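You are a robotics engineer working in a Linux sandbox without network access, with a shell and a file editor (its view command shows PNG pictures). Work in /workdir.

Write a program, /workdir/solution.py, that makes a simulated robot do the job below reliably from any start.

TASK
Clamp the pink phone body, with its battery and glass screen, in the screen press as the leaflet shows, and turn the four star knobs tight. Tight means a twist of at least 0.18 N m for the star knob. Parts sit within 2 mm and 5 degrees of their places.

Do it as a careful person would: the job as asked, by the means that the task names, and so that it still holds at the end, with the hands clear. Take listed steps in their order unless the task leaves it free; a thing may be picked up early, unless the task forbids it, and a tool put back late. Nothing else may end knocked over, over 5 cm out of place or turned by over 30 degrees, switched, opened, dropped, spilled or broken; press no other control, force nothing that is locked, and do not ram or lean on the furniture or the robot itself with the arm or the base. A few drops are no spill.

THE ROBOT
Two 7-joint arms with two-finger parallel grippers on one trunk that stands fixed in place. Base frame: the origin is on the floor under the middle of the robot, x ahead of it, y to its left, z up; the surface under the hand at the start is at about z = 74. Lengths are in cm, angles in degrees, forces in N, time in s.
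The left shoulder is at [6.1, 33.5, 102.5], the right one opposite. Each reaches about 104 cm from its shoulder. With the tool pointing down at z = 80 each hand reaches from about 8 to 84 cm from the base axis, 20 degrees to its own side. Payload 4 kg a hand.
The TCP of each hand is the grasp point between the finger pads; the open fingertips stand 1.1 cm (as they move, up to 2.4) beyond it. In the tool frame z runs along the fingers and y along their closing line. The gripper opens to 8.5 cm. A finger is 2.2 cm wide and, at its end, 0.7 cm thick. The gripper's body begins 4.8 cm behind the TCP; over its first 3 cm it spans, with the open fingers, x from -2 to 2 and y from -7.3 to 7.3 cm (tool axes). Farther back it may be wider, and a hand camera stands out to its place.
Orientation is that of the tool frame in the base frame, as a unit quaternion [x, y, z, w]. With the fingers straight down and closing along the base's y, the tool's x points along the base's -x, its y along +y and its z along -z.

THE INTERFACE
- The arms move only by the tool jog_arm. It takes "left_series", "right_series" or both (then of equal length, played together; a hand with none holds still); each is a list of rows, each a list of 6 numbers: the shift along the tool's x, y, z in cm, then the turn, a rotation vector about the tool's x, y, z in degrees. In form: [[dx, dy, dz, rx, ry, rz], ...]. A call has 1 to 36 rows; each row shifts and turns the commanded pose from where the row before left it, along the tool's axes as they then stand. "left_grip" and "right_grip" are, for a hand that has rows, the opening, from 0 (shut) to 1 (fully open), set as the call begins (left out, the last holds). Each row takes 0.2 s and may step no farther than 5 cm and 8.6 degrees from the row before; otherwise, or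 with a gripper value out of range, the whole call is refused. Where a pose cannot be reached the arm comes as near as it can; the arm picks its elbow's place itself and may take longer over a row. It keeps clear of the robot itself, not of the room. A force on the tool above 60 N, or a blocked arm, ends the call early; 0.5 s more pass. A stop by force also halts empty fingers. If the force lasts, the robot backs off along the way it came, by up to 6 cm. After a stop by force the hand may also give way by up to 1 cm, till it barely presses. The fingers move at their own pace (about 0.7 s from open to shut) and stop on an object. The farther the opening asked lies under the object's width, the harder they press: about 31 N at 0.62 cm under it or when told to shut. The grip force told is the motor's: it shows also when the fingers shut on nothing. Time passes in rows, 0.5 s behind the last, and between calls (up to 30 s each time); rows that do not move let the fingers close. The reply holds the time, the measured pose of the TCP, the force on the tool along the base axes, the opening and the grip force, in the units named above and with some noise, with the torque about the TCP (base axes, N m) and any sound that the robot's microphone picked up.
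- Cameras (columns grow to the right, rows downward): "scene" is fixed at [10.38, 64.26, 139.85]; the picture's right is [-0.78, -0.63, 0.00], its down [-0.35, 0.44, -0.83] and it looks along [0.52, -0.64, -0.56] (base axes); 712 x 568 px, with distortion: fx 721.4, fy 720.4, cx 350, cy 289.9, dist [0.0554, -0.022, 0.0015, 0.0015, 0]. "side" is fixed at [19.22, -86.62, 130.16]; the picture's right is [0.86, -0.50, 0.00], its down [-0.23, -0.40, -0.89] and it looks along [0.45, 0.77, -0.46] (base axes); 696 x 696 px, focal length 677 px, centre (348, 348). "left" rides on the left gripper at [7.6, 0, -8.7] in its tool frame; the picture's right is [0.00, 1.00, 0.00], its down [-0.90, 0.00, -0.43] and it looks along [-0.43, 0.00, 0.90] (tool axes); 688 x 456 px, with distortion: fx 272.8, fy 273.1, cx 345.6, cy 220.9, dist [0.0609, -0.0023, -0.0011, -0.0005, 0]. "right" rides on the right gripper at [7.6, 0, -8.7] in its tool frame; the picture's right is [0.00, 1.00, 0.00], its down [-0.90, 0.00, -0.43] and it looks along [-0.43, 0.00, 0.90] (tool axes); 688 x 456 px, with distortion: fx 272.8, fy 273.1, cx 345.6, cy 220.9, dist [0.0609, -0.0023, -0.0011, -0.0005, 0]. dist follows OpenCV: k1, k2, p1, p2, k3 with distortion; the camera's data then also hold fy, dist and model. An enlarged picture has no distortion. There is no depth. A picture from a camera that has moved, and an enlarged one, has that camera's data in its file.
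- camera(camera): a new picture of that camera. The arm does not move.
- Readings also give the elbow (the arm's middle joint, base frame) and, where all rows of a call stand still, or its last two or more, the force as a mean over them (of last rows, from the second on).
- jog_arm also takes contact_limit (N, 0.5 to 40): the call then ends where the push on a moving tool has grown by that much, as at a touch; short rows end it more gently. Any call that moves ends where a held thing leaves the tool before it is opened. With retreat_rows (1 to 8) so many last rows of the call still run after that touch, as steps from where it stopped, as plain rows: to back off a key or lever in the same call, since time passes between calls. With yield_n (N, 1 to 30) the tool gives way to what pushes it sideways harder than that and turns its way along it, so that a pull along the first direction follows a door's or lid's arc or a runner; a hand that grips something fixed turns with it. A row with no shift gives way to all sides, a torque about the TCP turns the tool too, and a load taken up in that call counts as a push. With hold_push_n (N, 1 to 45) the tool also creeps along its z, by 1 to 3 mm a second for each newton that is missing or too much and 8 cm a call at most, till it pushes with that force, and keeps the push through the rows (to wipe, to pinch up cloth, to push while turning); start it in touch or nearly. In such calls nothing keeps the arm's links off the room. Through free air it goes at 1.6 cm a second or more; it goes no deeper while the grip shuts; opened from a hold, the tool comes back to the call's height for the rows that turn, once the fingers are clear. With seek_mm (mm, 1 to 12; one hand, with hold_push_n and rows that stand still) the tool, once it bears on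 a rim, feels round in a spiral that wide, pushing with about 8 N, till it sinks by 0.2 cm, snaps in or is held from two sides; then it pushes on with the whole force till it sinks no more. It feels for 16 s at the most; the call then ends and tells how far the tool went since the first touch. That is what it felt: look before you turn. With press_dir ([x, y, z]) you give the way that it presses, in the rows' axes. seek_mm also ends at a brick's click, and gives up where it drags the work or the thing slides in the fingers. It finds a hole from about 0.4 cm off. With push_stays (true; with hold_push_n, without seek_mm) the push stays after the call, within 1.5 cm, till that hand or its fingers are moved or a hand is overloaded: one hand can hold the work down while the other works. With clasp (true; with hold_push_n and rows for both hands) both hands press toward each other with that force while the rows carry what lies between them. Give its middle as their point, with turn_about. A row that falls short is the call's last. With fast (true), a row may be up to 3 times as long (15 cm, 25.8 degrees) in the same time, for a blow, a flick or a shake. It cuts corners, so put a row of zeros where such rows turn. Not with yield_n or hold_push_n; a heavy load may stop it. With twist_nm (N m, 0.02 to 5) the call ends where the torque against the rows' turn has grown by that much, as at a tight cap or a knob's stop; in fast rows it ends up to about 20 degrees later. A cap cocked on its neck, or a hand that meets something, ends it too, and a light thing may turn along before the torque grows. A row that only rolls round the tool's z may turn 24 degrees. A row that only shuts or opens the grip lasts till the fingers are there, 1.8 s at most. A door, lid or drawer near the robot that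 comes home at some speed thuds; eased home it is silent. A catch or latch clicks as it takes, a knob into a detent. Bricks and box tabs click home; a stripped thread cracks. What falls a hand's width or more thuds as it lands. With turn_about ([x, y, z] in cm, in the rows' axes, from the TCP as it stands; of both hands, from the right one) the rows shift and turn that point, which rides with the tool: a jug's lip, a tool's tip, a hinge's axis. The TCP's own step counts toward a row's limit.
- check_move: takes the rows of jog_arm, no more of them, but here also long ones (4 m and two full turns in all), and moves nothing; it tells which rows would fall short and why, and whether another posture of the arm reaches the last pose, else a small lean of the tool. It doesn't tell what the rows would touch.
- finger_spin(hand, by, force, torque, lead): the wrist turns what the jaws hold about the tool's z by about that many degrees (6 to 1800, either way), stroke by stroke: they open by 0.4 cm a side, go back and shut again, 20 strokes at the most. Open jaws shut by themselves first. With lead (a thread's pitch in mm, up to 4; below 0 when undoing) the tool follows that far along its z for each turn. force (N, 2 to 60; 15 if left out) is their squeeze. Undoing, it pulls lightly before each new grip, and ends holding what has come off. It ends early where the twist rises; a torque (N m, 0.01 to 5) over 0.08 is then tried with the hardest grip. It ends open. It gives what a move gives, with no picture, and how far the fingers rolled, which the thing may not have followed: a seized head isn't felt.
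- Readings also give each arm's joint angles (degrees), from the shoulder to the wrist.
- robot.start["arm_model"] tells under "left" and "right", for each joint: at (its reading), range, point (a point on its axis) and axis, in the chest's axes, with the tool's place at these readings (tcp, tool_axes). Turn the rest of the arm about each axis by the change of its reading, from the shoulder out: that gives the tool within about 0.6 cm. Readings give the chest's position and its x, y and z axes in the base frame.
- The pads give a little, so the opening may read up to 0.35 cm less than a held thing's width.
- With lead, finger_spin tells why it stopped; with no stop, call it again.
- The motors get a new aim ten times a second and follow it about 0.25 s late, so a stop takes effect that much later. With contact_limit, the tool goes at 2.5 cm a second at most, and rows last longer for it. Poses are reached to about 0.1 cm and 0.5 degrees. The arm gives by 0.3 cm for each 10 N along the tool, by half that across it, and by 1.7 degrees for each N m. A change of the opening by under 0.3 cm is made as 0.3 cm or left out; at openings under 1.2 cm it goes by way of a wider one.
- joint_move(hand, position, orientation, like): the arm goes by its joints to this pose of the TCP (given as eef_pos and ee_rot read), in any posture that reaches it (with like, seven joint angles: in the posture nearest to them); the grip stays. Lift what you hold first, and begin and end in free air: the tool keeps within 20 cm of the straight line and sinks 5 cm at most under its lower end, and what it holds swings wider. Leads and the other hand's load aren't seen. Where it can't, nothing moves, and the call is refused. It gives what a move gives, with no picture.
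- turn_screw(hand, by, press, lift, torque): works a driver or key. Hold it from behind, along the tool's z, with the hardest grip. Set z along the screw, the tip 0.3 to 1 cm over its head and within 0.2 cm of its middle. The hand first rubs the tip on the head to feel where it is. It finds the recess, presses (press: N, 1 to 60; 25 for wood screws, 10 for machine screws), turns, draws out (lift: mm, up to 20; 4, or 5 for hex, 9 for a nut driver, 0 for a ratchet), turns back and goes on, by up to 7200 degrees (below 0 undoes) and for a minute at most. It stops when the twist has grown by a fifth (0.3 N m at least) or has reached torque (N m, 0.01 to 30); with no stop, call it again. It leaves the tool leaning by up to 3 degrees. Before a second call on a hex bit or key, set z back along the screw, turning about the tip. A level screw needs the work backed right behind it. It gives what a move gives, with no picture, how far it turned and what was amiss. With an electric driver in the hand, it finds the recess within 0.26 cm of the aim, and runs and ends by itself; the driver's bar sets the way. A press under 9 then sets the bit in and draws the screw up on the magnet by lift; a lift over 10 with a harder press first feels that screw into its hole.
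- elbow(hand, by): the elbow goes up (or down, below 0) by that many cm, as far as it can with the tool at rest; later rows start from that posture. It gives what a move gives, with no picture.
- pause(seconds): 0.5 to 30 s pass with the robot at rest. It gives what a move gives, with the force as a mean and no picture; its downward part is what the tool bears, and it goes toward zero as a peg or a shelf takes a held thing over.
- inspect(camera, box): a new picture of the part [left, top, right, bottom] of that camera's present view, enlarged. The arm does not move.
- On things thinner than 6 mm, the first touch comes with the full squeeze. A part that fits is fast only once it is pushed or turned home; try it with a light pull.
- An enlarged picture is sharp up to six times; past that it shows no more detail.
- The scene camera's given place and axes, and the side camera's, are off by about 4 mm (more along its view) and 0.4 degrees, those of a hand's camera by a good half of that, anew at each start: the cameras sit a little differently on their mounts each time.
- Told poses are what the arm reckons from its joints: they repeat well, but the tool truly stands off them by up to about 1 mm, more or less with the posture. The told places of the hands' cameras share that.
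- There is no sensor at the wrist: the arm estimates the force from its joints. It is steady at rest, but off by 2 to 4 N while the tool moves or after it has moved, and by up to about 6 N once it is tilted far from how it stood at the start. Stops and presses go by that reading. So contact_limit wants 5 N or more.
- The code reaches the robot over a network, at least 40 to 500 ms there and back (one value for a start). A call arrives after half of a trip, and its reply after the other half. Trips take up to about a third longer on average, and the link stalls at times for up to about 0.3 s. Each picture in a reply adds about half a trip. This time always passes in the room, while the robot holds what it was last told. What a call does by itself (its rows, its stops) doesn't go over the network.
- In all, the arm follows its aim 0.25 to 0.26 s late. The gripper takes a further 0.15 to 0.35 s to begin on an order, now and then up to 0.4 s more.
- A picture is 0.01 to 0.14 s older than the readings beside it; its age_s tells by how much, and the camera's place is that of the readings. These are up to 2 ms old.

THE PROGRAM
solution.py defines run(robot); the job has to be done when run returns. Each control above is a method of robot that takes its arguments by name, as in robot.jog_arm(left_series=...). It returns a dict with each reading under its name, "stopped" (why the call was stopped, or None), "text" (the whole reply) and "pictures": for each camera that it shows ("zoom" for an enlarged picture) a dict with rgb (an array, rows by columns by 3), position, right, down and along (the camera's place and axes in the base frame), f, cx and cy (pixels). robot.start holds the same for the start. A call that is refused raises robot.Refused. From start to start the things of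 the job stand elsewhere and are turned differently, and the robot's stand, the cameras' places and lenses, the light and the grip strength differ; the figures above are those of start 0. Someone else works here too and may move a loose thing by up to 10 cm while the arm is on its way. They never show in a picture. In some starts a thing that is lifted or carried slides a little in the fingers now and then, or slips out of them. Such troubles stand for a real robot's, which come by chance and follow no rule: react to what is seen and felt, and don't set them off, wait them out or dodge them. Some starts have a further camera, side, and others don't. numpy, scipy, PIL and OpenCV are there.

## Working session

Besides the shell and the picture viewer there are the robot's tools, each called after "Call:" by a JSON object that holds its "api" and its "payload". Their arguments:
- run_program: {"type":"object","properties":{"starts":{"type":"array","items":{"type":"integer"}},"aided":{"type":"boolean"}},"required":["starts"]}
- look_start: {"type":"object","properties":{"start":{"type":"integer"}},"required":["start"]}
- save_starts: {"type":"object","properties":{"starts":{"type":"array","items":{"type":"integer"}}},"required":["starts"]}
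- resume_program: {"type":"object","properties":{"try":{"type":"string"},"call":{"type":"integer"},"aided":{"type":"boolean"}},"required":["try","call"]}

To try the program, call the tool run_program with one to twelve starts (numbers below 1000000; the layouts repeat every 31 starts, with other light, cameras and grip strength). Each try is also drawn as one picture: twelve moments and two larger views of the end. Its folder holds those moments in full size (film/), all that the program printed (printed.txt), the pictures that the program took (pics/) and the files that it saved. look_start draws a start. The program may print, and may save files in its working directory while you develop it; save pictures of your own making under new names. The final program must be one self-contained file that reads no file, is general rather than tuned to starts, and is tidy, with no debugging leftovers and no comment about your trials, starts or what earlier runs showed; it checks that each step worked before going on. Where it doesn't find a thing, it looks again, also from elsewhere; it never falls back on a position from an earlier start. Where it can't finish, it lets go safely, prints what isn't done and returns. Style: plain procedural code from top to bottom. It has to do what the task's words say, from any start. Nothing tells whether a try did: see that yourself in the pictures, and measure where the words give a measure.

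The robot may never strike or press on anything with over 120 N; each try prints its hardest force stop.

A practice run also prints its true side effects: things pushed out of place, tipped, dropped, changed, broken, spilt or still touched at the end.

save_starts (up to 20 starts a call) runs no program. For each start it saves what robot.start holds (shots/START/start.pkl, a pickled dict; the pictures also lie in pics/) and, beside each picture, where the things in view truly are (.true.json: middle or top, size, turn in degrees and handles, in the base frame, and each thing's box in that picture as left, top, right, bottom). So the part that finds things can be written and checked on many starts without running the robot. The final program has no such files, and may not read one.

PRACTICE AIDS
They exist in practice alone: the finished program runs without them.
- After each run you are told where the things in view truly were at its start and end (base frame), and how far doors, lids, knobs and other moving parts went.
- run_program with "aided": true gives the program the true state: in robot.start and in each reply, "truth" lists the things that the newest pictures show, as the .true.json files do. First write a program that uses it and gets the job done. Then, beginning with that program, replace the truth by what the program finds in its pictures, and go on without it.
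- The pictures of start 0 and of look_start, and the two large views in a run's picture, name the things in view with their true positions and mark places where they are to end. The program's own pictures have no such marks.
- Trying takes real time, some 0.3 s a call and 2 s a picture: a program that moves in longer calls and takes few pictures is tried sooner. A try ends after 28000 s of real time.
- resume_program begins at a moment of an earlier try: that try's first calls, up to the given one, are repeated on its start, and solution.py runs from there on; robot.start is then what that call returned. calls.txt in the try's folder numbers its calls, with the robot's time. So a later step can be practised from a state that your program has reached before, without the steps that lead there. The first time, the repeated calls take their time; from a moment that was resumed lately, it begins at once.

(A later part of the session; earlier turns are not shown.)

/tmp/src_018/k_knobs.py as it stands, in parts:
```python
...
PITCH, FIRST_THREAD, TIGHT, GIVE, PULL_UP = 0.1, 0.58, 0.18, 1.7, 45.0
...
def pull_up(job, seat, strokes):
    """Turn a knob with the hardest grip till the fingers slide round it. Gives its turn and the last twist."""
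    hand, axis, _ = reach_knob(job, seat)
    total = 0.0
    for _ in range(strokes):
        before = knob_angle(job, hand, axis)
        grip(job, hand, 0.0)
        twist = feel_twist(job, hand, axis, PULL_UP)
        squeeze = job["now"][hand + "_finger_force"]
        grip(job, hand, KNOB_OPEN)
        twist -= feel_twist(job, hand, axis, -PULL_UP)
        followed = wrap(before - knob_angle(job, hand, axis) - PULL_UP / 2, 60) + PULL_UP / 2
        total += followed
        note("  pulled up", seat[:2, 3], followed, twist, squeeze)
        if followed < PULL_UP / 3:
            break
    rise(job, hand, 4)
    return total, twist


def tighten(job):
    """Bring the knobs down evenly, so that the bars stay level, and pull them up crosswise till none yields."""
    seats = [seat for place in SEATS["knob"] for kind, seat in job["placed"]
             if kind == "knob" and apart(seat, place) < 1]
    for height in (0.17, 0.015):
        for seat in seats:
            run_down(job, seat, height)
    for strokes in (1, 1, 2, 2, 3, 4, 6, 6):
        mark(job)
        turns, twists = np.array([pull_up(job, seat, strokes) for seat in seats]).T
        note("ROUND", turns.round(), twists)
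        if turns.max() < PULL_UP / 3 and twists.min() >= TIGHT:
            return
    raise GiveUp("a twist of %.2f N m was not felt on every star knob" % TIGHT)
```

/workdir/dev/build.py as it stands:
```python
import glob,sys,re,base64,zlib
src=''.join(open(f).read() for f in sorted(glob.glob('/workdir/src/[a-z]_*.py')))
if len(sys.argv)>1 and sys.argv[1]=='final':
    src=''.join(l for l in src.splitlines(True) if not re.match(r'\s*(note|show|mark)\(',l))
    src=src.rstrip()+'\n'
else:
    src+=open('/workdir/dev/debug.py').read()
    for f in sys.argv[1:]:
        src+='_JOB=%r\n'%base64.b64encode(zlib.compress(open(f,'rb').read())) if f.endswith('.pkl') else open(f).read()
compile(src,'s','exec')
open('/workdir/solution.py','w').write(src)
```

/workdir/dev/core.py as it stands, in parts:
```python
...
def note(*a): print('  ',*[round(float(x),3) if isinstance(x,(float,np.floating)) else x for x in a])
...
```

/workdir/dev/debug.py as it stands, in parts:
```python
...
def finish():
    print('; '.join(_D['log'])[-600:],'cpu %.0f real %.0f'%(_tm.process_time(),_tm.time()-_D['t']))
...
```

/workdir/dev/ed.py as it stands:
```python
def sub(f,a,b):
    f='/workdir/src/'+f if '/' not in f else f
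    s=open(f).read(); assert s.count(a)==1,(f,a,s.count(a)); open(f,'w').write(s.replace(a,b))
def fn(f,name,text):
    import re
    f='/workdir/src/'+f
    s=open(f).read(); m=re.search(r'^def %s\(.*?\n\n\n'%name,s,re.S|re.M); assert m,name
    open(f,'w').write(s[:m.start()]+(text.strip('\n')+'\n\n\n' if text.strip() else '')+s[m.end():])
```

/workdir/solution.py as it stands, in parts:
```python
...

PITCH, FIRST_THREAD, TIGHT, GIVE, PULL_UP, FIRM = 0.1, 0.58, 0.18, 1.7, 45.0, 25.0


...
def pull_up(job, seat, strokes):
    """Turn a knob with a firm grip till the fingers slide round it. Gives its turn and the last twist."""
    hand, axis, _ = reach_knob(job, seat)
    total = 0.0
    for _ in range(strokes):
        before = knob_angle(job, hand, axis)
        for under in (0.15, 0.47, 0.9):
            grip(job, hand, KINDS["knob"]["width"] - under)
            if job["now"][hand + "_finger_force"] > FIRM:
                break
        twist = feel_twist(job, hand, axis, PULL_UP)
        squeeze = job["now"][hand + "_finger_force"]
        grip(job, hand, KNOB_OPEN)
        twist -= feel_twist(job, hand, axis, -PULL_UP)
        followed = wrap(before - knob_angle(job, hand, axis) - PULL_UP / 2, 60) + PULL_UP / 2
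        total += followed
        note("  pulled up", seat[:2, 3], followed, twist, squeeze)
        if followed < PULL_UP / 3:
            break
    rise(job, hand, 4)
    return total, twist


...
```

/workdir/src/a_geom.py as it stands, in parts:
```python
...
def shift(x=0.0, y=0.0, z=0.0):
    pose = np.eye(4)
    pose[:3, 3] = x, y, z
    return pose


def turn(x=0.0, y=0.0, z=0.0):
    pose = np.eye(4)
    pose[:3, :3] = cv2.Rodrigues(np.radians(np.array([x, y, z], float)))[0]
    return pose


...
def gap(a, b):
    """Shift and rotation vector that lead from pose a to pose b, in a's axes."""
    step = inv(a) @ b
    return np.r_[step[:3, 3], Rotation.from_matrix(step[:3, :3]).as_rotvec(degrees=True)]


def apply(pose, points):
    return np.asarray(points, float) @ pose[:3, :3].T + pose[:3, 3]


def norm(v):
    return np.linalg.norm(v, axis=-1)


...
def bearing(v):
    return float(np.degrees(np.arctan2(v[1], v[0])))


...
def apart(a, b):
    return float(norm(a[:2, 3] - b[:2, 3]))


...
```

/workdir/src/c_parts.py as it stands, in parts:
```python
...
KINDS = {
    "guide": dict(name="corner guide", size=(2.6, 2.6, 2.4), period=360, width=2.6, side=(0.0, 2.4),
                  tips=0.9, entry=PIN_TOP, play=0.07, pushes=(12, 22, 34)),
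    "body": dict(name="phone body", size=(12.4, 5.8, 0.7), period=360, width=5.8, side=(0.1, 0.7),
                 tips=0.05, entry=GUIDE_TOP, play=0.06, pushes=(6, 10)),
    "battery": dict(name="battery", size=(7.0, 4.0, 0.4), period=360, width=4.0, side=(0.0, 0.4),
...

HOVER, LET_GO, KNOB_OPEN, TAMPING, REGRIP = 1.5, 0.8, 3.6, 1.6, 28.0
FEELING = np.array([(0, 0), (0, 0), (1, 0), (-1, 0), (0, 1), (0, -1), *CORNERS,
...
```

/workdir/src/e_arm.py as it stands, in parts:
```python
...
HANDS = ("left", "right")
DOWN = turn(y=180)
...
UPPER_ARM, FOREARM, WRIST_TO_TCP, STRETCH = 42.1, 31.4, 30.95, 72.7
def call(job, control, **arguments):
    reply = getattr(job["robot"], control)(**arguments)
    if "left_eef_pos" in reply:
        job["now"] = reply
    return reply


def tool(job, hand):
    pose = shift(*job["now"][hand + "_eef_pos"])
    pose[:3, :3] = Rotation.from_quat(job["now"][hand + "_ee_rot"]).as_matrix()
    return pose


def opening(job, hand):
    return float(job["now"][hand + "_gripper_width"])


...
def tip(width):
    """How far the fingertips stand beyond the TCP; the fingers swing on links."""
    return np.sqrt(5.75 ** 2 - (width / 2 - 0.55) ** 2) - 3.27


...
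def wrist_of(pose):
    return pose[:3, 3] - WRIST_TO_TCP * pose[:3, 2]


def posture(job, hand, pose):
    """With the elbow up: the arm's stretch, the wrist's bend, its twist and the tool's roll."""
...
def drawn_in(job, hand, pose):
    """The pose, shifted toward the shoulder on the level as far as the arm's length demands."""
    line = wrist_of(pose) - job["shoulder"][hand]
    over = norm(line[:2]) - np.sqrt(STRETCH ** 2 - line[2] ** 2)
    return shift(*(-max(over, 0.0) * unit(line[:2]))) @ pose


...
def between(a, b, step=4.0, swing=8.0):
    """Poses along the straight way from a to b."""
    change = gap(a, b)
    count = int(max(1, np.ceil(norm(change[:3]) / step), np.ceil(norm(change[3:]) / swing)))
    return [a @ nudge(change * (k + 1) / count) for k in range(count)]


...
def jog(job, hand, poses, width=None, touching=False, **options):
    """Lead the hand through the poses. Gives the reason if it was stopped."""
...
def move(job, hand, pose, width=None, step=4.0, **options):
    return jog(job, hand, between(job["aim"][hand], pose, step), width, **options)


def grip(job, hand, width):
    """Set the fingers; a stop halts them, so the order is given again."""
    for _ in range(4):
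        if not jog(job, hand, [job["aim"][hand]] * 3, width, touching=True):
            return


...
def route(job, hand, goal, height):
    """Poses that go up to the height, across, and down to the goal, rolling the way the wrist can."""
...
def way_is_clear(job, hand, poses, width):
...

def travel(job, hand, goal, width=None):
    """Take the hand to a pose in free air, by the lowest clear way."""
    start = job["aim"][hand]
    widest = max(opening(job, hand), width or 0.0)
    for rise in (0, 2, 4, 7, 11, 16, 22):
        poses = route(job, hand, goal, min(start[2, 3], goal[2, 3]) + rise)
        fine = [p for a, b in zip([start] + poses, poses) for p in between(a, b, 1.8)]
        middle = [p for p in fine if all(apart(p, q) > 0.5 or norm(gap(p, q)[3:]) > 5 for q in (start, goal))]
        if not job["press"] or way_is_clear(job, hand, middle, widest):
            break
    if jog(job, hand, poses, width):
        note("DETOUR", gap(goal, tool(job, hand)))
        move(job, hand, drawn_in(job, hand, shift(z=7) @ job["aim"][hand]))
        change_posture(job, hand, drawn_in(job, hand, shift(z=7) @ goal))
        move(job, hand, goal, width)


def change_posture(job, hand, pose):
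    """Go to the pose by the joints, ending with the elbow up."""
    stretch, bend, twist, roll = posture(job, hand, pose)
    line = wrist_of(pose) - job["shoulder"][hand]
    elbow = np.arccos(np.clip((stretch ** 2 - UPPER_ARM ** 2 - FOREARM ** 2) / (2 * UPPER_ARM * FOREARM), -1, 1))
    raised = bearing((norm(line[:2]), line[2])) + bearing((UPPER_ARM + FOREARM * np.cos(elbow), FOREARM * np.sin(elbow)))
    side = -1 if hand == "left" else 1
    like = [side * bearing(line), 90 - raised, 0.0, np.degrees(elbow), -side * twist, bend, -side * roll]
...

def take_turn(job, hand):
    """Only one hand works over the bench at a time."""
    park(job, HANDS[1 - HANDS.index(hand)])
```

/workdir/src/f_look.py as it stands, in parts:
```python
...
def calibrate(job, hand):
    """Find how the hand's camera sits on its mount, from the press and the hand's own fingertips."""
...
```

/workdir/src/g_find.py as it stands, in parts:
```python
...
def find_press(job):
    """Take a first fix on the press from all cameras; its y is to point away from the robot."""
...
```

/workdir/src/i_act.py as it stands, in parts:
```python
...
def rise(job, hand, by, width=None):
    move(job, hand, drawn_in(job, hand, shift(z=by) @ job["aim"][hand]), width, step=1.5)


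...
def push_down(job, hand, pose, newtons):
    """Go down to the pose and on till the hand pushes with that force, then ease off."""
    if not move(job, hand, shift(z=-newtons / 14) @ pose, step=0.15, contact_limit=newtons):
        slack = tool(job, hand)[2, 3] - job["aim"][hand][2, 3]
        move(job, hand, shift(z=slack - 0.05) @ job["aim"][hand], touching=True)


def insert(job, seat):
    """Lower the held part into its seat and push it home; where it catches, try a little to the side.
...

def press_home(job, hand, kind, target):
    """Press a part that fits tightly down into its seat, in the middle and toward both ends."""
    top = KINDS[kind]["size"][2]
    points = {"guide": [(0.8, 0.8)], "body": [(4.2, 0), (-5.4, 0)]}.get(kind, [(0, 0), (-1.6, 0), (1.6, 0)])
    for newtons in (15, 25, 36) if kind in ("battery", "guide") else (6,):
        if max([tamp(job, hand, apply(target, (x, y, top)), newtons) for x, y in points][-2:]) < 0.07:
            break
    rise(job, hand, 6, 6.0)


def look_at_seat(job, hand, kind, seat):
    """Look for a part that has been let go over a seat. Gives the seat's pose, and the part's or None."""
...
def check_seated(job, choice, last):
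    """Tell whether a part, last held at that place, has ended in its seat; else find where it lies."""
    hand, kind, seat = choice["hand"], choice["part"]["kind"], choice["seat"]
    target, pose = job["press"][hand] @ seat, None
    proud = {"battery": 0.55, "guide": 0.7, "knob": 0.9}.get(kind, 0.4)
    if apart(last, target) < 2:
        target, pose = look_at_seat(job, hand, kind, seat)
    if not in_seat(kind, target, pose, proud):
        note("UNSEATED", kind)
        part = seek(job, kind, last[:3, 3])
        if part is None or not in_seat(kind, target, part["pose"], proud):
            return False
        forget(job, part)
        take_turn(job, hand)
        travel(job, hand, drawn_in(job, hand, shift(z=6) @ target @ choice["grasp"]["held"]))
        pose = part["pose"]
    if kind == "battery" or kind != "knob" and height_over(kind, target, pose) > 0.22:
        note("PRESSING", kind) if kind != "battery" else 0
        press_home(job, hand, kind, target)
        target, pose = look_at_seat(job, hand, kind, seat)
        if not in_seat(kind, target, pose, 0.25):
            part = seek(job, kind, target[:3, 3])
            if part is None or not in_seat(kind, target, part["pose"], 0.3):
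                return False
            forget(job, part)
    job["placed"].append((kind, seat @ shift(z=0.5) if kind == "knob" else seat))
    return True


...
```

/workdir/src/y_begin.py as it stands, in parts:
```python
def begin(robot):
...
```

```bash
cd /workdir; cp -r src /workdir/dev/src_021; cat > /tmp/e1.py <<'E'
import sys; sys.path.insert(0,'/workdir/dev')
from ed import *
fn('e_arm.py','travel','''
def travel(job, hand, goal, width=None):
    """Take the hand to a pose in free air, by the lowest clear way."""
    for _ in range(2):
        start = job["aim"][hand]
        widest = max(opening(job, hand), width or 0.0)
        for climb in (0, 2, 4, 7, 11, 16, 22):
            poses = route(job, hand, goal, min(start[2, 3], goal[2, 3]) + climb)
            fine = [p for a, b in zip([start] + poses, poses) for p in between(a, b, 1.8)]
            middle = [p for p in fine if all(apart(p, q) > 0.5 or norm(gap(p, q)[3:]) > 5 for q in (start, goal))]
            if not job["press"] or way_is_clear(job, hand, middle, widest):
                break
        stopped = jog(job, hand, poses, width)
        if not stopped:
            return
        if "left the tool" not in stopped:
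            break
    note("DETOUR", gap(goal, tool(job, hand)))
    move(job, hand, drawn_in(job, hand, shift(z=7) @ job["aim"][hand]))
    if contorted(job, hand):
        change_posture(job, hand, parking(job, hand))
    change_posture(job, hand, drawn_in(job, hand, shift(z=7) @ goal))
    move(job, hand, goal, width)
''')
fn('e_arm.py','change_posture','''
def elbow_up(job, hand, pose):
    """The joint angles with which the arm reaches the pose, its elbow up."""
    stretch, bend, twist, roll = posture(job, hand, pose)
    line = wrist_of(pose) - job["shoulder"][hand]
    elbow = np.arccos(np.clip((stretch ** 2 - UPPER_ARM ** 2 - FOREARM ** 2) / (2 * UPPER_ARM * FOREARM), -1, 1))
    raised = (bearing((norm(line[:2]), line[2]))
              + bearing((UPPER_ARM + FOREARM * np.cos(elbow), FOREARM * np.sin(elbow))))
    side = -1 if hand == "left" else 1
    return np.array([side * bearing(line), 90 - raised, 0.0, np.degrees(elbow), -side * twist, bend, -side * roll])


def contorted(job, hand):
    """Whether the shoulder or the wrist is turned the wrong way round, and so near a joint's end."""
    off = job["now"][hand + "_joint angles"] - elbow_up(job, hand, tool(job, hand))
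    return max(abs(off[0]), abs(off[4])) > 100


def change_posture(job, hand, pose):
    """Go to the pose by the joints, ending with the elbow up."""
    try:
        call(job, "joint_move", hand=hand, position=pose[:3, 3].tolist(), like=elbow_up(job, hand, pose).tolist(),
             orientation=Rotation.from_matrix(pose[:3, :3]).as_quat().tolist())
        note("POSTURE", hand, job["now"][hand + "_joint angles"])
        job["aim"][hand], job["doubt"][hand] = tool(job, hand), 1.0
    except job["robot"].Refused:
        note("REFUSED", __import__("sys").exc_info()[1])
        move(job, hand, pose)
''')
fn('e_arm.py','park','''
def parking(job, hand):
    side = 1 if hand == "left" else -1
    roll = np.clip(posture(job, hand, job["aim"][hand])[3], -110, 110)
    return shift(*job["shoulder"][hand]) @ shift(36, 12 * side, -4) @ turn(z=180 + 18 * side - roll) @ DOWN


def park(job, hand):
    pose = parking(job, hand)
    if norm(gap(pose, job["aim"][hand])[:3]) > 2:
        travel(job, hand, pose)
    if contorted(job, hand):
        change_posture(job, hand, pose)
''')
fn('e_arm.py','take_turn','''
def take_turn(job, hand):
    """Only one hand works over the bench at a time."""
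    park(job, HANDS[1 - HANDS.index(hand)])
    if contorted(job, hand):
        park(job, hand)
''')
E
python /tmp/e1.py; cat > dev/x9.py <<'E'

def run(robot):
    job=begin(robot)
    find_press(job)
    for h in HANDS:
        print(h,job['now'][h+'_joint angles'],elbow_up(job,h,tool(job,h)),contorted(job,h))
        calibrate(job,h)
        print(h,job['now'][h+'_joint angles'],elbow_up(job,h,tool(job,h)),contorted(job,h))
    finish()
E
python dev/build.py dev/x9.py; sed -n 1,60p runs/021_start15/log.txt | cut -c1-200 | head -8;  grep -n -E "^\[[0-9]+ [0-9]+s\] [A-Z]" runs/021_start15/log.txt | cut -c1-150 | sed -n 28,200p
```

```text
[21 28s] calibrated left [ 0.19 -0.03 -0.29 -0.11  0.14 -0.89] [-10.05  60.47  73.89  -0.29  -0.04   0.96] [0.76 0.89 0.84 0.92 0.79 0.91]
[37 55s] calibrated right [ 0.14 -0.03  0.31  0.16  0.01  0.03] [-10.03  60.48  73.93  -0.29   0.04  -0.06] [0.77 0.72 0.86 0.72 0.79 0.69]
[37 55s] leaflet [ 2.72 19.14  0.08  0.    0.02  1.52] 0.86 97.27
[41 68s]   sight body [47.34 37.48 74.9 ] [-0.02  0.02 -0.03  0.    0.06  0.03] 0.88 0.82 62.57 1.0
[42 68s]   sight foam [66.5  30.29 74.89] [-0.03 -0.02  0.02 -0.    0.   -0.08] 0.95 0.95 34.77 1.0
[43 68s]   sight guide [70.74  9.08 73.89] [ 0.01 -0.02  0.    0.01 -0.   -0.29] 0.94 0.89 20.06 1.0
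[44 68s]   sight glass [69.66 38.73 74.87] [ 0.01 -0.01  0.    0.   -0.02  0.07] 0.72 0.53 44.95 1.0
[45 68s]   sight battery [46.05 28.52 74.89] [ 0.02  0.02  0.    0.    0.   -0.09] 0.81 0.71 46.09 0.71
128:[227 415s] BLOCKED [-0.57 -1.32 -9.06 -2.1   4.63  3.23] [ 1.4  0.3 -0.4]
129:[227 415s] MISSED guide
131:[228 416s] AGAIN guide
134:[243 448s] PLAN guide left [ -0.     0.17  -3.42  -3.93  -3.93 -89.94] 4.0 [70.41  9.03 73.89] 0 ['seat']
136:[244 455s] DETOUR [ 0.24 -0.63 -1.94 -2.75 -0.24 13.66]
138:[245 456s] REFUSED
146:[252 467s] BLOCKED [ 0.42  0.03 -5.78 -2.02 -0.43  5.41] [ 0.9  0.5 -0.9]
147:[252 467s] MISSED guide
149:[253 468s] AGAIN guide
152:[268 502s] PLAN guide left [-0.79  0.   -3.39  0.   20.    0.  ] 4.0 [70.39  9.04 73.89] 0 ['seat']
165:[293 542s] PLACED guide [ 0.04 -0.03 -0.   -0.23  0.04  0.  ] 0.89 0.86 0.98
166:[293 542s] PLAN body left [  -0.     -0.     -2.03   -0.     -0.   -180.  ] 7.2 [47.34 37.48 74.9 ] 0 ['seat']
174:[311 572s] SLIPPED body [60.61  9.95 79.37]
176:[315 576s] PLACED body [-0.    0.02  0.07  0.35 -0.05  0.5 ] 0.83 0.6 0.96
177:[315 576s] PLAN battery left [  -0.     -0.     -2.41   -0.     -0.   -180.  ] 5.4 [46.05 28.52 74.89] 0 ['seat']
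187:[337 610s] PLACED battery [ 0.03 -0.02  0.27 -0.06 -0.2   0.26] 0.9 0.9 0.63
195:[352 637s] PLACED battery [ 0.03  0.   -0.07  0.08  0.12  0.19] 0.9 0.9 0.59
196:[352 637s] PLAN glass left [-0.03  0.   -1.98  0.    0.    0.  ] 7.2 [69.66 38.73 74.87] 0 ['seat']
209:[377 675s] PLACED glass [-0.02 -0.01  0.    0.03  0.01  0.14] 0.88 0.72 0.81
210:[377 675s] PLAN foam left [-0.    0.   -2.12  0.    0.    0.  ] 7.1 [66.5  30.29 74.89] 0 ['seat']
221:[402 712s] PLACED foam [-0.01 -0.02  0.01 -0.11  0.35  0.34] 0.92 0.88 1.0
222:[402 712s] PLAN plate right [  -0.    -0.    -2.2   -0.    -0.  -180. ] 7.2 [ 54.22 -26.32  73.92] 0 ['seat']
234:[429 754s] PLACED plate [ 0.02  0.02 -0.14 -0.02  0.63 -0.19] 0.92 0.87 1.0
235:[429 754s] PLAN bar right [  -0.     -0.     -2.69   -0.     -0.   -180.  ] 3.2 [64.34 -5.91 73.93] 0 ['seat']
247:[455 792s] PLACED bar [-0.04  0.04  0.09  0.19 -0.82  0.06] 0.89 0.56 1.0
248:[455 792s] PLAN bar right [   0.45    0.     -2.92   31.26    0.   -177.27] 3.2 [ 83.43 -22.86  73.93] 0 ['seat']
263:[483 837s] PLACED bar [ 0.05  0.02  0.17 -0.02 -1.34  0.02] 0.93 0.59 1.0
264:[483 837s] PRESSING bar
267:[489 848s] DETOUR [ 0.01 -0.01 -0.   -0.12 -0.09  0.08]
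273:[502 866s] PLACED bar [0.01 0.05 0.01 0.04 0.04 1.52] 0.25 0.17 0.8
301:[794 1543s] DETOUR [-2.62  1.1  -0.25 -0.64 -0.17 -2.79]
318:[969 1953s] NOPLAN bar
342:[1240 2576s] NOPLAN bar
343:[1241 2584s] END
```

Call:
{"api": "run_program", "payload": {"starts": [15]}}

```text
start 15: the program ran to its end; ended at 68 s after 39 calls; force stops 0; side effects: none; picture: runs/022_start15/film.png
truly, at the start (base frame, cm): corner guide middle [41.3, 11.4, 75.2], turned -45.0 degrees; corner guide middle [52.7, -4.2, 75.2], turned -160.0 degrees; corner guide middle [72.6, -21.6, 75.2], turned 127.0 degrees; corner guide middle [70.4, 9.0, 75.2], turned -177.0 degrees; pink phone body middle [47.5, 37.6, 75.3], turned -9.0 degrees; slim battery middle [46.1, 28.7, 75.2], turned -9.0 degrees; glass screen middle [69.7, 38.6, 75.1], turned -21.0 degrees; foam pad middle [66.5, 30.2, 75.3], turned -21.0 degrees; pressure plate middle [54.3, -26.4, 74.5], turned -165.0 degrees; cross bar middle [64.4, -6.0, 74.5], turned -56.0 degrees; cross bar middle [83.5, -22.9, 74.5], turned 147.0 degrees; star knob middle [45.4, -8.9, 75.0], turned -126.0 degrees; star knob middle [59.1, -14.7, 75.0], turned 120.0 degrees; star knob middle [65.1, -13.8, 75.0], turned 104.0 degrees; star knob middle [73.0, -14.5, 75.0], turned 141.0 degrees; parts rest middle [46.8, 33.2, 74.5], turned -99.0 degrees
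truly, at the end (base frame, cm): corner guide middle [41.3, 11.4, 75.2], turned -45.0 degrees; corner guide middle [52.7, -4.2, 75.2], turned -160.0 degrees; corner guide middle [72.6, -21.6, 75.2], turned 127.0 degrees; corner guide middle [70.4, 9.0, 75.2], turned -177.0 degrees; pink phone body middle [47.5, 37.6, 75.3], turned -9.0 degrees; slim battery middle [46.1, 28.7, 75.2], turned -9.0 degrees; glass screen middle [69.7, 38.6, 75.1], turned -21.0 degrees; foam pad middle [66.5, 30.2, 75.3], turned -21.0 degrees; pressure plate middle [54.3, -26.4, 74.5], turned -165.0 degrees; cross bar middle [64.4, -6.0, 74.5], turned -56.0 degrees; cross bar middle [83.5, -22.9, 74.5], turned 147.0 degrees; star knob middle [45.4, -8.9, 75.0], turned -126.0 degrees; star knob middle [59.1, -14.7, 75.0], turned 120.0 degrees; star knob middle [65.1, -13.8, 75.0], turned 104.0 degrees; star knob middle [73.0, -14.5, 75.0], turned 141.0 degrees; press base middle [60.5, 10.0, 76.9], turned -90.0 degrees
left [139.3, -48.4, 83.9, 93.0, 48.1, 92.5, 124.4] [  9.27  17.09   0.    91.43  -0.    71.48 170.73] True
left [39.5, 48.4, 34.7, 68.0, -26.8, 71.1, -62.2] [ 23.12  45.72   0.    66.96  -0.08  67.24 -79.56] False
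right [-16.0, 13.2, 3.1, 103.2, -0.6, 63.4, 111.4] [-18.26  13.38   0.   103.11   0.23  63.35 110.1 ] False
right [43.8, 63.6, 25.1, 31.0, -22.3, 87.7, -72.9] [ 38.08  63.23   0.    30.2    0.14  86.35 -79.93] False
[8 19s] POSTURE left [-19.2, 13.5, -0.7, 102.9, 0.2, 63.7, 110.6] cpu 6 real 51
```

```bash
cd /workdir; for s in 0 3 5 6 10 12 13 14 16 17 18; do echo "== $s"; grep -E "ROUND" runs/021_start$s/log.txt | cut -c1-120; grep "pulled up" runs/021_start$s/log.txt | awk '{printf "%s ", $NF}'; echo; done
```

```text
== 0
[738 1326s] ROUND [41. 43. 38. 36.] [0.17 0.24 0.24 0.14]
[830 1428s] ROUND [17. 17. 21. 23.] [0.38 0.44 0.3  0.37]
[923 1536s] ROUND [4. 4. 3. 3.] [0.33 0.39 0.31 0.35]
29.1 29.5 29.1 28.7 29.1 30.1 29.1 28.9 28.7 30.7 28.2 28.8 
== 3
[765 1353s] ROUND [44. 43. 45. 44.] [0.19 0.19 0.2  0.17]
[860 1472s] ROUND [25. 22. 27. 23.] [0.52 0.48 0.47 0.5 ]
[954 1586s] ROUND [ 4. 11.  7. 10.] [0.5  0.53 0.44 0.52]
38.2 38.6 38.3 38.5 38.2 36.9 38.6 37.6 38.5 38.0 39.4 38.3 
== 5
[779 1387s] ROUND [41. 43. 44. 41.] [0.09 0.15 0.19 0.24]
[874 1499s] ROUND [21. 23. 31. 17.] [0.33 0.46 0.44 0.45]
[967 1606s] ROUND [7. 4. 2. 8.] [0.43 0.42 0.49 0.41]
35.4 35.4 36.1 35.4 34.6 33.9 37.4 34.9 34.2 34.2 36.6 34.3 
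== 6
[720 1196s] ROUND [43. 41. 44. 44.] [0.18 0.15 0.1  0.19]
[813 1296s] ROUND [22. 25. 30. 24.] [0.37 0.47 0.48 0.58]
[905 1392s] ROUND [12.  8.  3.  8.] [0.51 0.35 0.42 0.44]
40.7 31.8 41.4 41.2 39.7 38.4 35.1 34.9 41.2 39.7 35.4 42.3 
== 10
[822 1679s] ROUND [44. 43. 44. 40.] [0.15 0.13 0.13 0.19]
[914 1814s] ROUND [24. 18. 34. 21.] [0.44 0.46 0.44 0.42]
[1006 1950s] ROUND [4. 3. 2. 5.] [0.35 0.39 0.32 0.37]
29.0 28.8 28.9 28.8 30.0 28.5 29.6 27.6 29.6 27.5 28.6 27.5 
== 12
[722 1210s] ROUND [36. 35. 36. 35.] [0.16 0.19 0.09 0.15]
[814 1313s] ROUND [11.  9. 14. 13.] [0.22 0.26 0.25 0.28]
17.4 18.2 18.4 19.0 18.8 19.4 18.8 19.0 
== 13
[740 1195s] ROUND [41. 43. 42. 41.] [0.18 0.17 0.06 0.22]
[833 1289s] ROUND [24. 18. 21. 22.] [0.47 0.39 0.34 0.41]
[925 1380s] ROUND [ 9. 11. 11. 11.] [0.41 0.52 0.44 0.47]
39.6 40.6 40.5 39.2 38.0 39.1 38.8 38.8 38.9 39.9 39.8 40.2 
== 14
[743 1589s] ROUND [40. 43. 36. 43.] [0.06 0.17 0.17 0.09]
[835 1728s] ROUND [12.  9. 18. 15.] [0.34 0.33 0.28 0.36]
[927 1864s] ROUND [4. 3. 2. 1.] [0.28 0.21 0.33 0.31]
17.7 17.8 17.7 17.8 18.5 18.3 18.6 18.3 19.2 18.7 18.6 17.1 
== 16
[758 1451s] ROUND [44. 38. 36. 39.] [0.12 0.2  0.21 0.14]
[850 1568s] ROUND [25. 17. 16. 15.] [0.27 0.4  0.31 0.35]
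[942 1682s] ROUND [2. 4. 5. 3.] [0.35 0.29 0.34 0.36]
20.2 19.6 18.6 19.4 20.3 19.6 19.9 20.3 19.8 20.2 20.3 20.9 
== 17
[795 1446s] ROUND [44. 34. 35. 36.] [0.07 0.18 0.15 0.11]
[887 1559s] ROUND [18. 11. 13. 14.] [0.31 0.28 0.26 0.16]
[979 1664s] ROUND [1. 3. 1. 1.] [0.27 0.25 0.26 0.22]
20.8 18.1 19.2 19.9 19.8 19.5 19.4 20.1 20.3 20.5 21.1 20.5 
== 18
[758 1284s] ROUND [37. 37. 36. 44.] [0.15 0.23 0.12 0.16]
[846 1380s] ROUND [ 6. 15.  5. 14.] [0.15 0.32 0.14 0.32]
[938 1482s] ROUND [ 8.  5. 10.  0.] [0.25 0.37 0.24 0.04]
[1028 1579s] ROUND [4. 1. 4. 0.] [0.29 0.36 0.31 0.04]
[1118 1676s] ROUND [1. 1. 1. 0.] [0.38 0.3  0.37 0.06]
[1208 1772s] ROUND [ 1.  1.  1. -0.] [0.31 0.33 0.35 0.03]
[1298 1869s] ROUND [1. 1. 1. 0.] [ 0.35  0.23  0.28 -0.  ]
[1388 1965s] ROUND [1. 1. 1. 1.] [0.28 0.35 0.28 0.07]
20.7 20.5 20.2 27.0 3.1 21.8 2.2 21.7 21.8 23.0 21.7 1.6 23.6 21.5 23.1 2.5 22.9 21.9 22.5 1.1 22.6 21.7 22.4 2.0 23.1 21.3 21.4 0.3 21.5 21.0 21.5 0.1 
```

```bash
cd /workdir; cat > /tmp/e2.py <<'E'
import sys; sys.path.insert(0,'/workdir/dev')
from ed import *
sub('k_knobs.py','for under in (0.15, 0.47, 0.9):','for under in (0.36, 0.7, 1.1):')
sub('k_knobs.py','''        squeeze = job["now"][hand + "_finger_force"]
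''','''        note("  squeeze", job["now"][hand + "_finger_force"], opening(job, hand))
''')
sub('k_knobs.py','followed, twist, squeeze)','followed, twist)')
sub('k_knobs.py','''PITCH, FIRST_THREAD, TIGHT, GIVE, PULL_UP, FIRM = 0.1, 0.58, 0.18, 1.7, 45.0, 25.0
''','''PITCH, FIRST_THREAD = 0.1, 0.58  # the thread takes a knob at this height over its bar
PULL_UP, FIRM = 45.0, 25.0  # the stroke and the squeeze (N) for tightening
TIGHT, STIFFNESS = 0.18, 0.008  # N m, and N m for each degree of a seated knob
GIVE = 1.7  # degrees that the arm yields for each N m
''')
sub('k_knobs.py','if turns.max() < PULL_UP / 3 and twists.min() >= TIGHT:','''# Turning one knob takes load off the others.
        if twists.min() - STIFFNESS * turns.max() >= TIGHT:''')
fn('i_act.py','tamp','''
def tamp(job, hand, point, width, newtons):
    """Press on a point with the fingertips. Gives how far over it they came to rest."""
    pose = job["aim"][hand]
    tips = apply(pose, [(x, 0, tip(width)) for x in (-1.1, 0, 1.1)])
    goal = shift(*(point - np.r_[tips[1, :2], tips[:, 2].min()])) @ pose
    travel(job, hand, shift(z=max(pose[2, 3] - goal[2, 3], 1.0)) @ goal)
    move(job, hand, shift(z=0.9) @ goal, step=1.0)
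    push_down(job, hand, goal, newtons)
    height = tool(job, hand)[2, 3] - goal[2, 3]
    note("  tamped", newtons, height)
    rise(job, hand, 1)
    return height
''')
fn('i_act.py','press_home','''
def press_home(job, hand, kind, target):
    """Press a part that fits tightly down into its seat, in the middle and toward both ends."""
    top, width = KINDS[kind]["size"][2], 0.0 if kind == "guide" else 1.6
    points = {"guide": [(0.45, 0.45)], "body": [(4.2, 0), (-5.4, 0)]}.get(kind, [(0, 0), (-1.6, 0), (1.6, 0)])
    grip(job, hand, width)
    for newtons in (15, 25, 36) if kind in ("battery", "guide") else (6,):
        if max([tamp(job, hand, apply(target, (x, y, top)), width, newtons) for x, y in points][-2:]) < 0.07:
            break
    rise(job, hand, 6, 6.0)
''')
sub('c_parts.py','HOVER, LET_GO, KNOB_OPEN, TAMPING, REGRIP = 1.5, 0.8, 3.6, 1.6, 28.0','HOVER, LET_GO, KNOB_OPEN, REGRIP = 1.5, 0.8, 3.6, 28.0')
sub('i_act.py','''proud = {"battery": 0.55, "guide": 0.7, "knob": 0.9}.get(kind, 0.4)''','''proud = {"battery": 0.55, "guide": 0.7, "bar": 0.5, "knob": 0.9}.get(kind, 0.4)''')
sub('i_act.py','''kind == "battery" or kind != "knob" and''','''kind == "battery" or kind not in ("bar", "knob") and''')
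E
python /tmp/e2.py; dev/lg 021_start15 248 275 200; ls runs/021_start15/loc* | head -20; cat dev/l3.py dev/l4.py
```

```text
[248] sight guide [70.3 9.06 73.89] [0.11 -0.03 0 0.01 0 0.3] 0.95 0.94 18.27 1.0
[249] <jog_arm> left hand out of reach, approached as far as the arm can: row 4 (row 4: joint 1 at its end (1 is at the shoulder); short by 0.4 cm and 1.0 degrees)
[250] <jog_arm> left hand out of reach, approached as far as the arm can: row 3 (row 3: joint 1 at its end (1 is at the shoulder); short by 0.5 cm and 0.0 degrees)
[251] <jog_arm> left hand out of reach, approached as far as the arm can: row 3 (row 3: joint 1 at its end (1 is at the shoulder); short by 0.5 cm and 0.0 degrees)
[252] <jog_arm> left hand out of reach, approached as far as the arm can: row 5 (row 5: joint 1 at its end (1 is at the shoulder); short by 0.4 cm and 0.0 degrees)
[252] BLOCKED [0.42 0.03 -5.78 -2.02 -0.43 5.41] [0.9 0.5 -0.9]
[252] MISSED guide
[253] <jog_arm> left hand out of reach, approached as far as the arm can: row 1 (row 1: joint 1 at its end (1 is at the shoulder); short by 0.9 cm and 5.0 degrees)
[253] AGAIN guide
[265] not there guide [70.5 9.17 74.73]
[268] sight guide [70.39 9.04 73.89] [0.01 0.03 0 0 0 0.19] 0.94 0.93 21.08 1.0
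[268] PLAN guide left [-0.79 0 -3.39 0 20 0.] 4.0 [70.39 9.04 73.89] 0 ['seat']
[270] sight guide [70.4 9.03 73.89] [-0.01 0.02 0 0 0 0.38] 0.96 0.94 18.27 0.99
runs/021_start15/loc_0132.pkl
runs/021_start15/loc_0138.pkl
runs/021_start15/loc_0184.pkl
runs/021_start15/loc_0190.pkl
runs/021_start15/loc_0209.pkl
runs/021_start15/loc_0215.pkl
runs/021_start15/loc_0234.pkl
runs/021_start15/loc_0240.pkl
runs/021_start15/loc_0259.pkl
runs/021_start15/loc_0265.pkl
runs/021_start15/loc_0509.pkl
runs/021_start15/loc_0515.pkl
runs/021_start15/loc_0521.pkl
runs/021_start15/loc_0572.pkl
runs/021_start15/loc_0578.pkl
runs/021_start15/loc_0584.pkl
runs/021_start15/loc_0590.pkl
runs/021_start15/loc_0596.pkl
runs/021_start15/loc_0602.pkl
runs/021_start15/loc_0608.pkl
from core import *
import core
ims=[];fits=[]
_r=core.refine
def refine2(*a,**k):
    f=_r(*a,**k);fits.append(f);return f
core.refine=refine2;core.note=lambda *a:0
for a in sys.argv[1:]:
    r,n=a.split(':');r=r if '_' in r else '019_start'+r
    j=pickle.load(open('runs/%s/loc_%04d.pkl'%(r,int(n)),'rb'));shots=j['shots']
    for s in shots: s['rgb']=s['rgb'] if s['rgb'].ndim==3 else cv2.imdecode(s['rgb'],1).astype(np.float32);s['gx']=cv2.Sobel(s['rgb'],cv2.CV_32F,1,0)/8;s['gy']=cv2.Sobel(s['rgb'],cv2.CV_32F,0,1)/8
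    t=time.time();fits.clear()
    h,k,pt,reach=(j['seek']+(11,))[:4]
    p=next((f['pose'] for f in fit_fallen(j,h,shots,k,pt,reach) if f['share']>.58 and f['share']+2*f['ends']>1.52 and f['weakest']>.2),None);print(a,k,' ->',None if p is None else (p[:3,3],round(tilt_of(p))),round(time.time()-t))
    fits.sort(key=quality,reverse=True);shown=[]
    for f in fits:
        if len(shown)<2 and all(norm(gap(f['pose'],g)[:3])>.5 or f['pose'][:3,2]@g[:3,2]<.95 for g in shown) and f['matches']:
            shown.append(f['pose'])
            L=sum(np.bincount(m['group'],m['length'],3) for m in f['matches']);F=sum(np.bincount(m['group'],agreement(m,f['pose'],.09)*m['length'],3) for m in f['matches'])
            print('    ',f['pose'][:3,3].round(1),round(tilt_of(f['pose'])),'%.2f %.2f'%(f['share'],f['weakest']),L.round(),(F/np.maximum(L,.01)).round(2))
    fit=fits[0]
    for i,m in enumerate(fit['matches']+[fit['matches'][-1]]*(3-len(fit['matches']))):
        im=draw(fit,min(i,len(fit['matches'])-1));c=project(m['shot'],fit['pose'][None,:3,3])[0][0];r=60 if k in('guide','knob') else 150
        im=cv2.resize(cv2.getRectSubPix(im,(2*r,2*r),tuple(c)),(300,300));cv2.putText(im,a,(5,20),0,.6,(0,255,255),2);ims.append(im)
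if ims: mont(ims,'view/a.png',6 if len(ims)<25 else 9,0.9 if len(ims)<25 else .6)
from core import *
for a in sys.argv[1:]:
    r,n=a.split(':');r=r if '_' in r else '019_start'+r
    j=pickle.load(open('runs/%s/loc_%04d.pkl'%(r,int(n)),'rb'));shots=j['shots']
    for s in shots: s['rgb']=s['rgb'] if s['rgb'].ndim==3 else cv2.imdecode(s['rgb'],1).astype(np.float32);s['gx']=cv2.Sobel(s['rgb'],cv2.CV_32F,1,0)/8;s['gy']=cv2.Sobel(s['rgb'],cv2.CV_32F,0,1)/8
    h,k,pt,reach=(j['seek']+(11,))[:4];j['misses']=[]
    p=next((f['pose'] for f in fit_fallen(j,h,shots,k,pt,reach) if f['share']>.55 and f['share']+2*f['ends']>1.52 and f['weakest']>.2),None)
    if p is None: print(a,'none');continue
    part={'kind':k,'pose':right_way_up(k,p),'askew':True};j['loose'].append(part)
    t=time.time();j['caution']=1;c=plan(j,part,{}) or plan(dict(j,caution=.3),part,{})
    if not c: print(a,k,p[:3,3],'NO PLAN',time.time()-t);continue
    g=part['pose']@c['grasp']['pose'];pad=apply(g,[(x,0,tip(c['grasp']['width'])) for x in(-1.1,1.1)])
    print(a,k,p[:3,3].round(1),'tilt %.0f'%tilt_of(p),c['hand'],'lean %.0f rest %.0f w %.2f effort %.0f'%(180-tilt_of(g),tilt_of(c['grasp']['rest']),c['grasp']['width'],c['effort']+999),'tips',(pad[:,2]-apply(part['pose'],SKINS[k]['point'])[:,2].min()).round(2),'t %.0f'%(time.time()-t),len(odd_grips(part)))
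```

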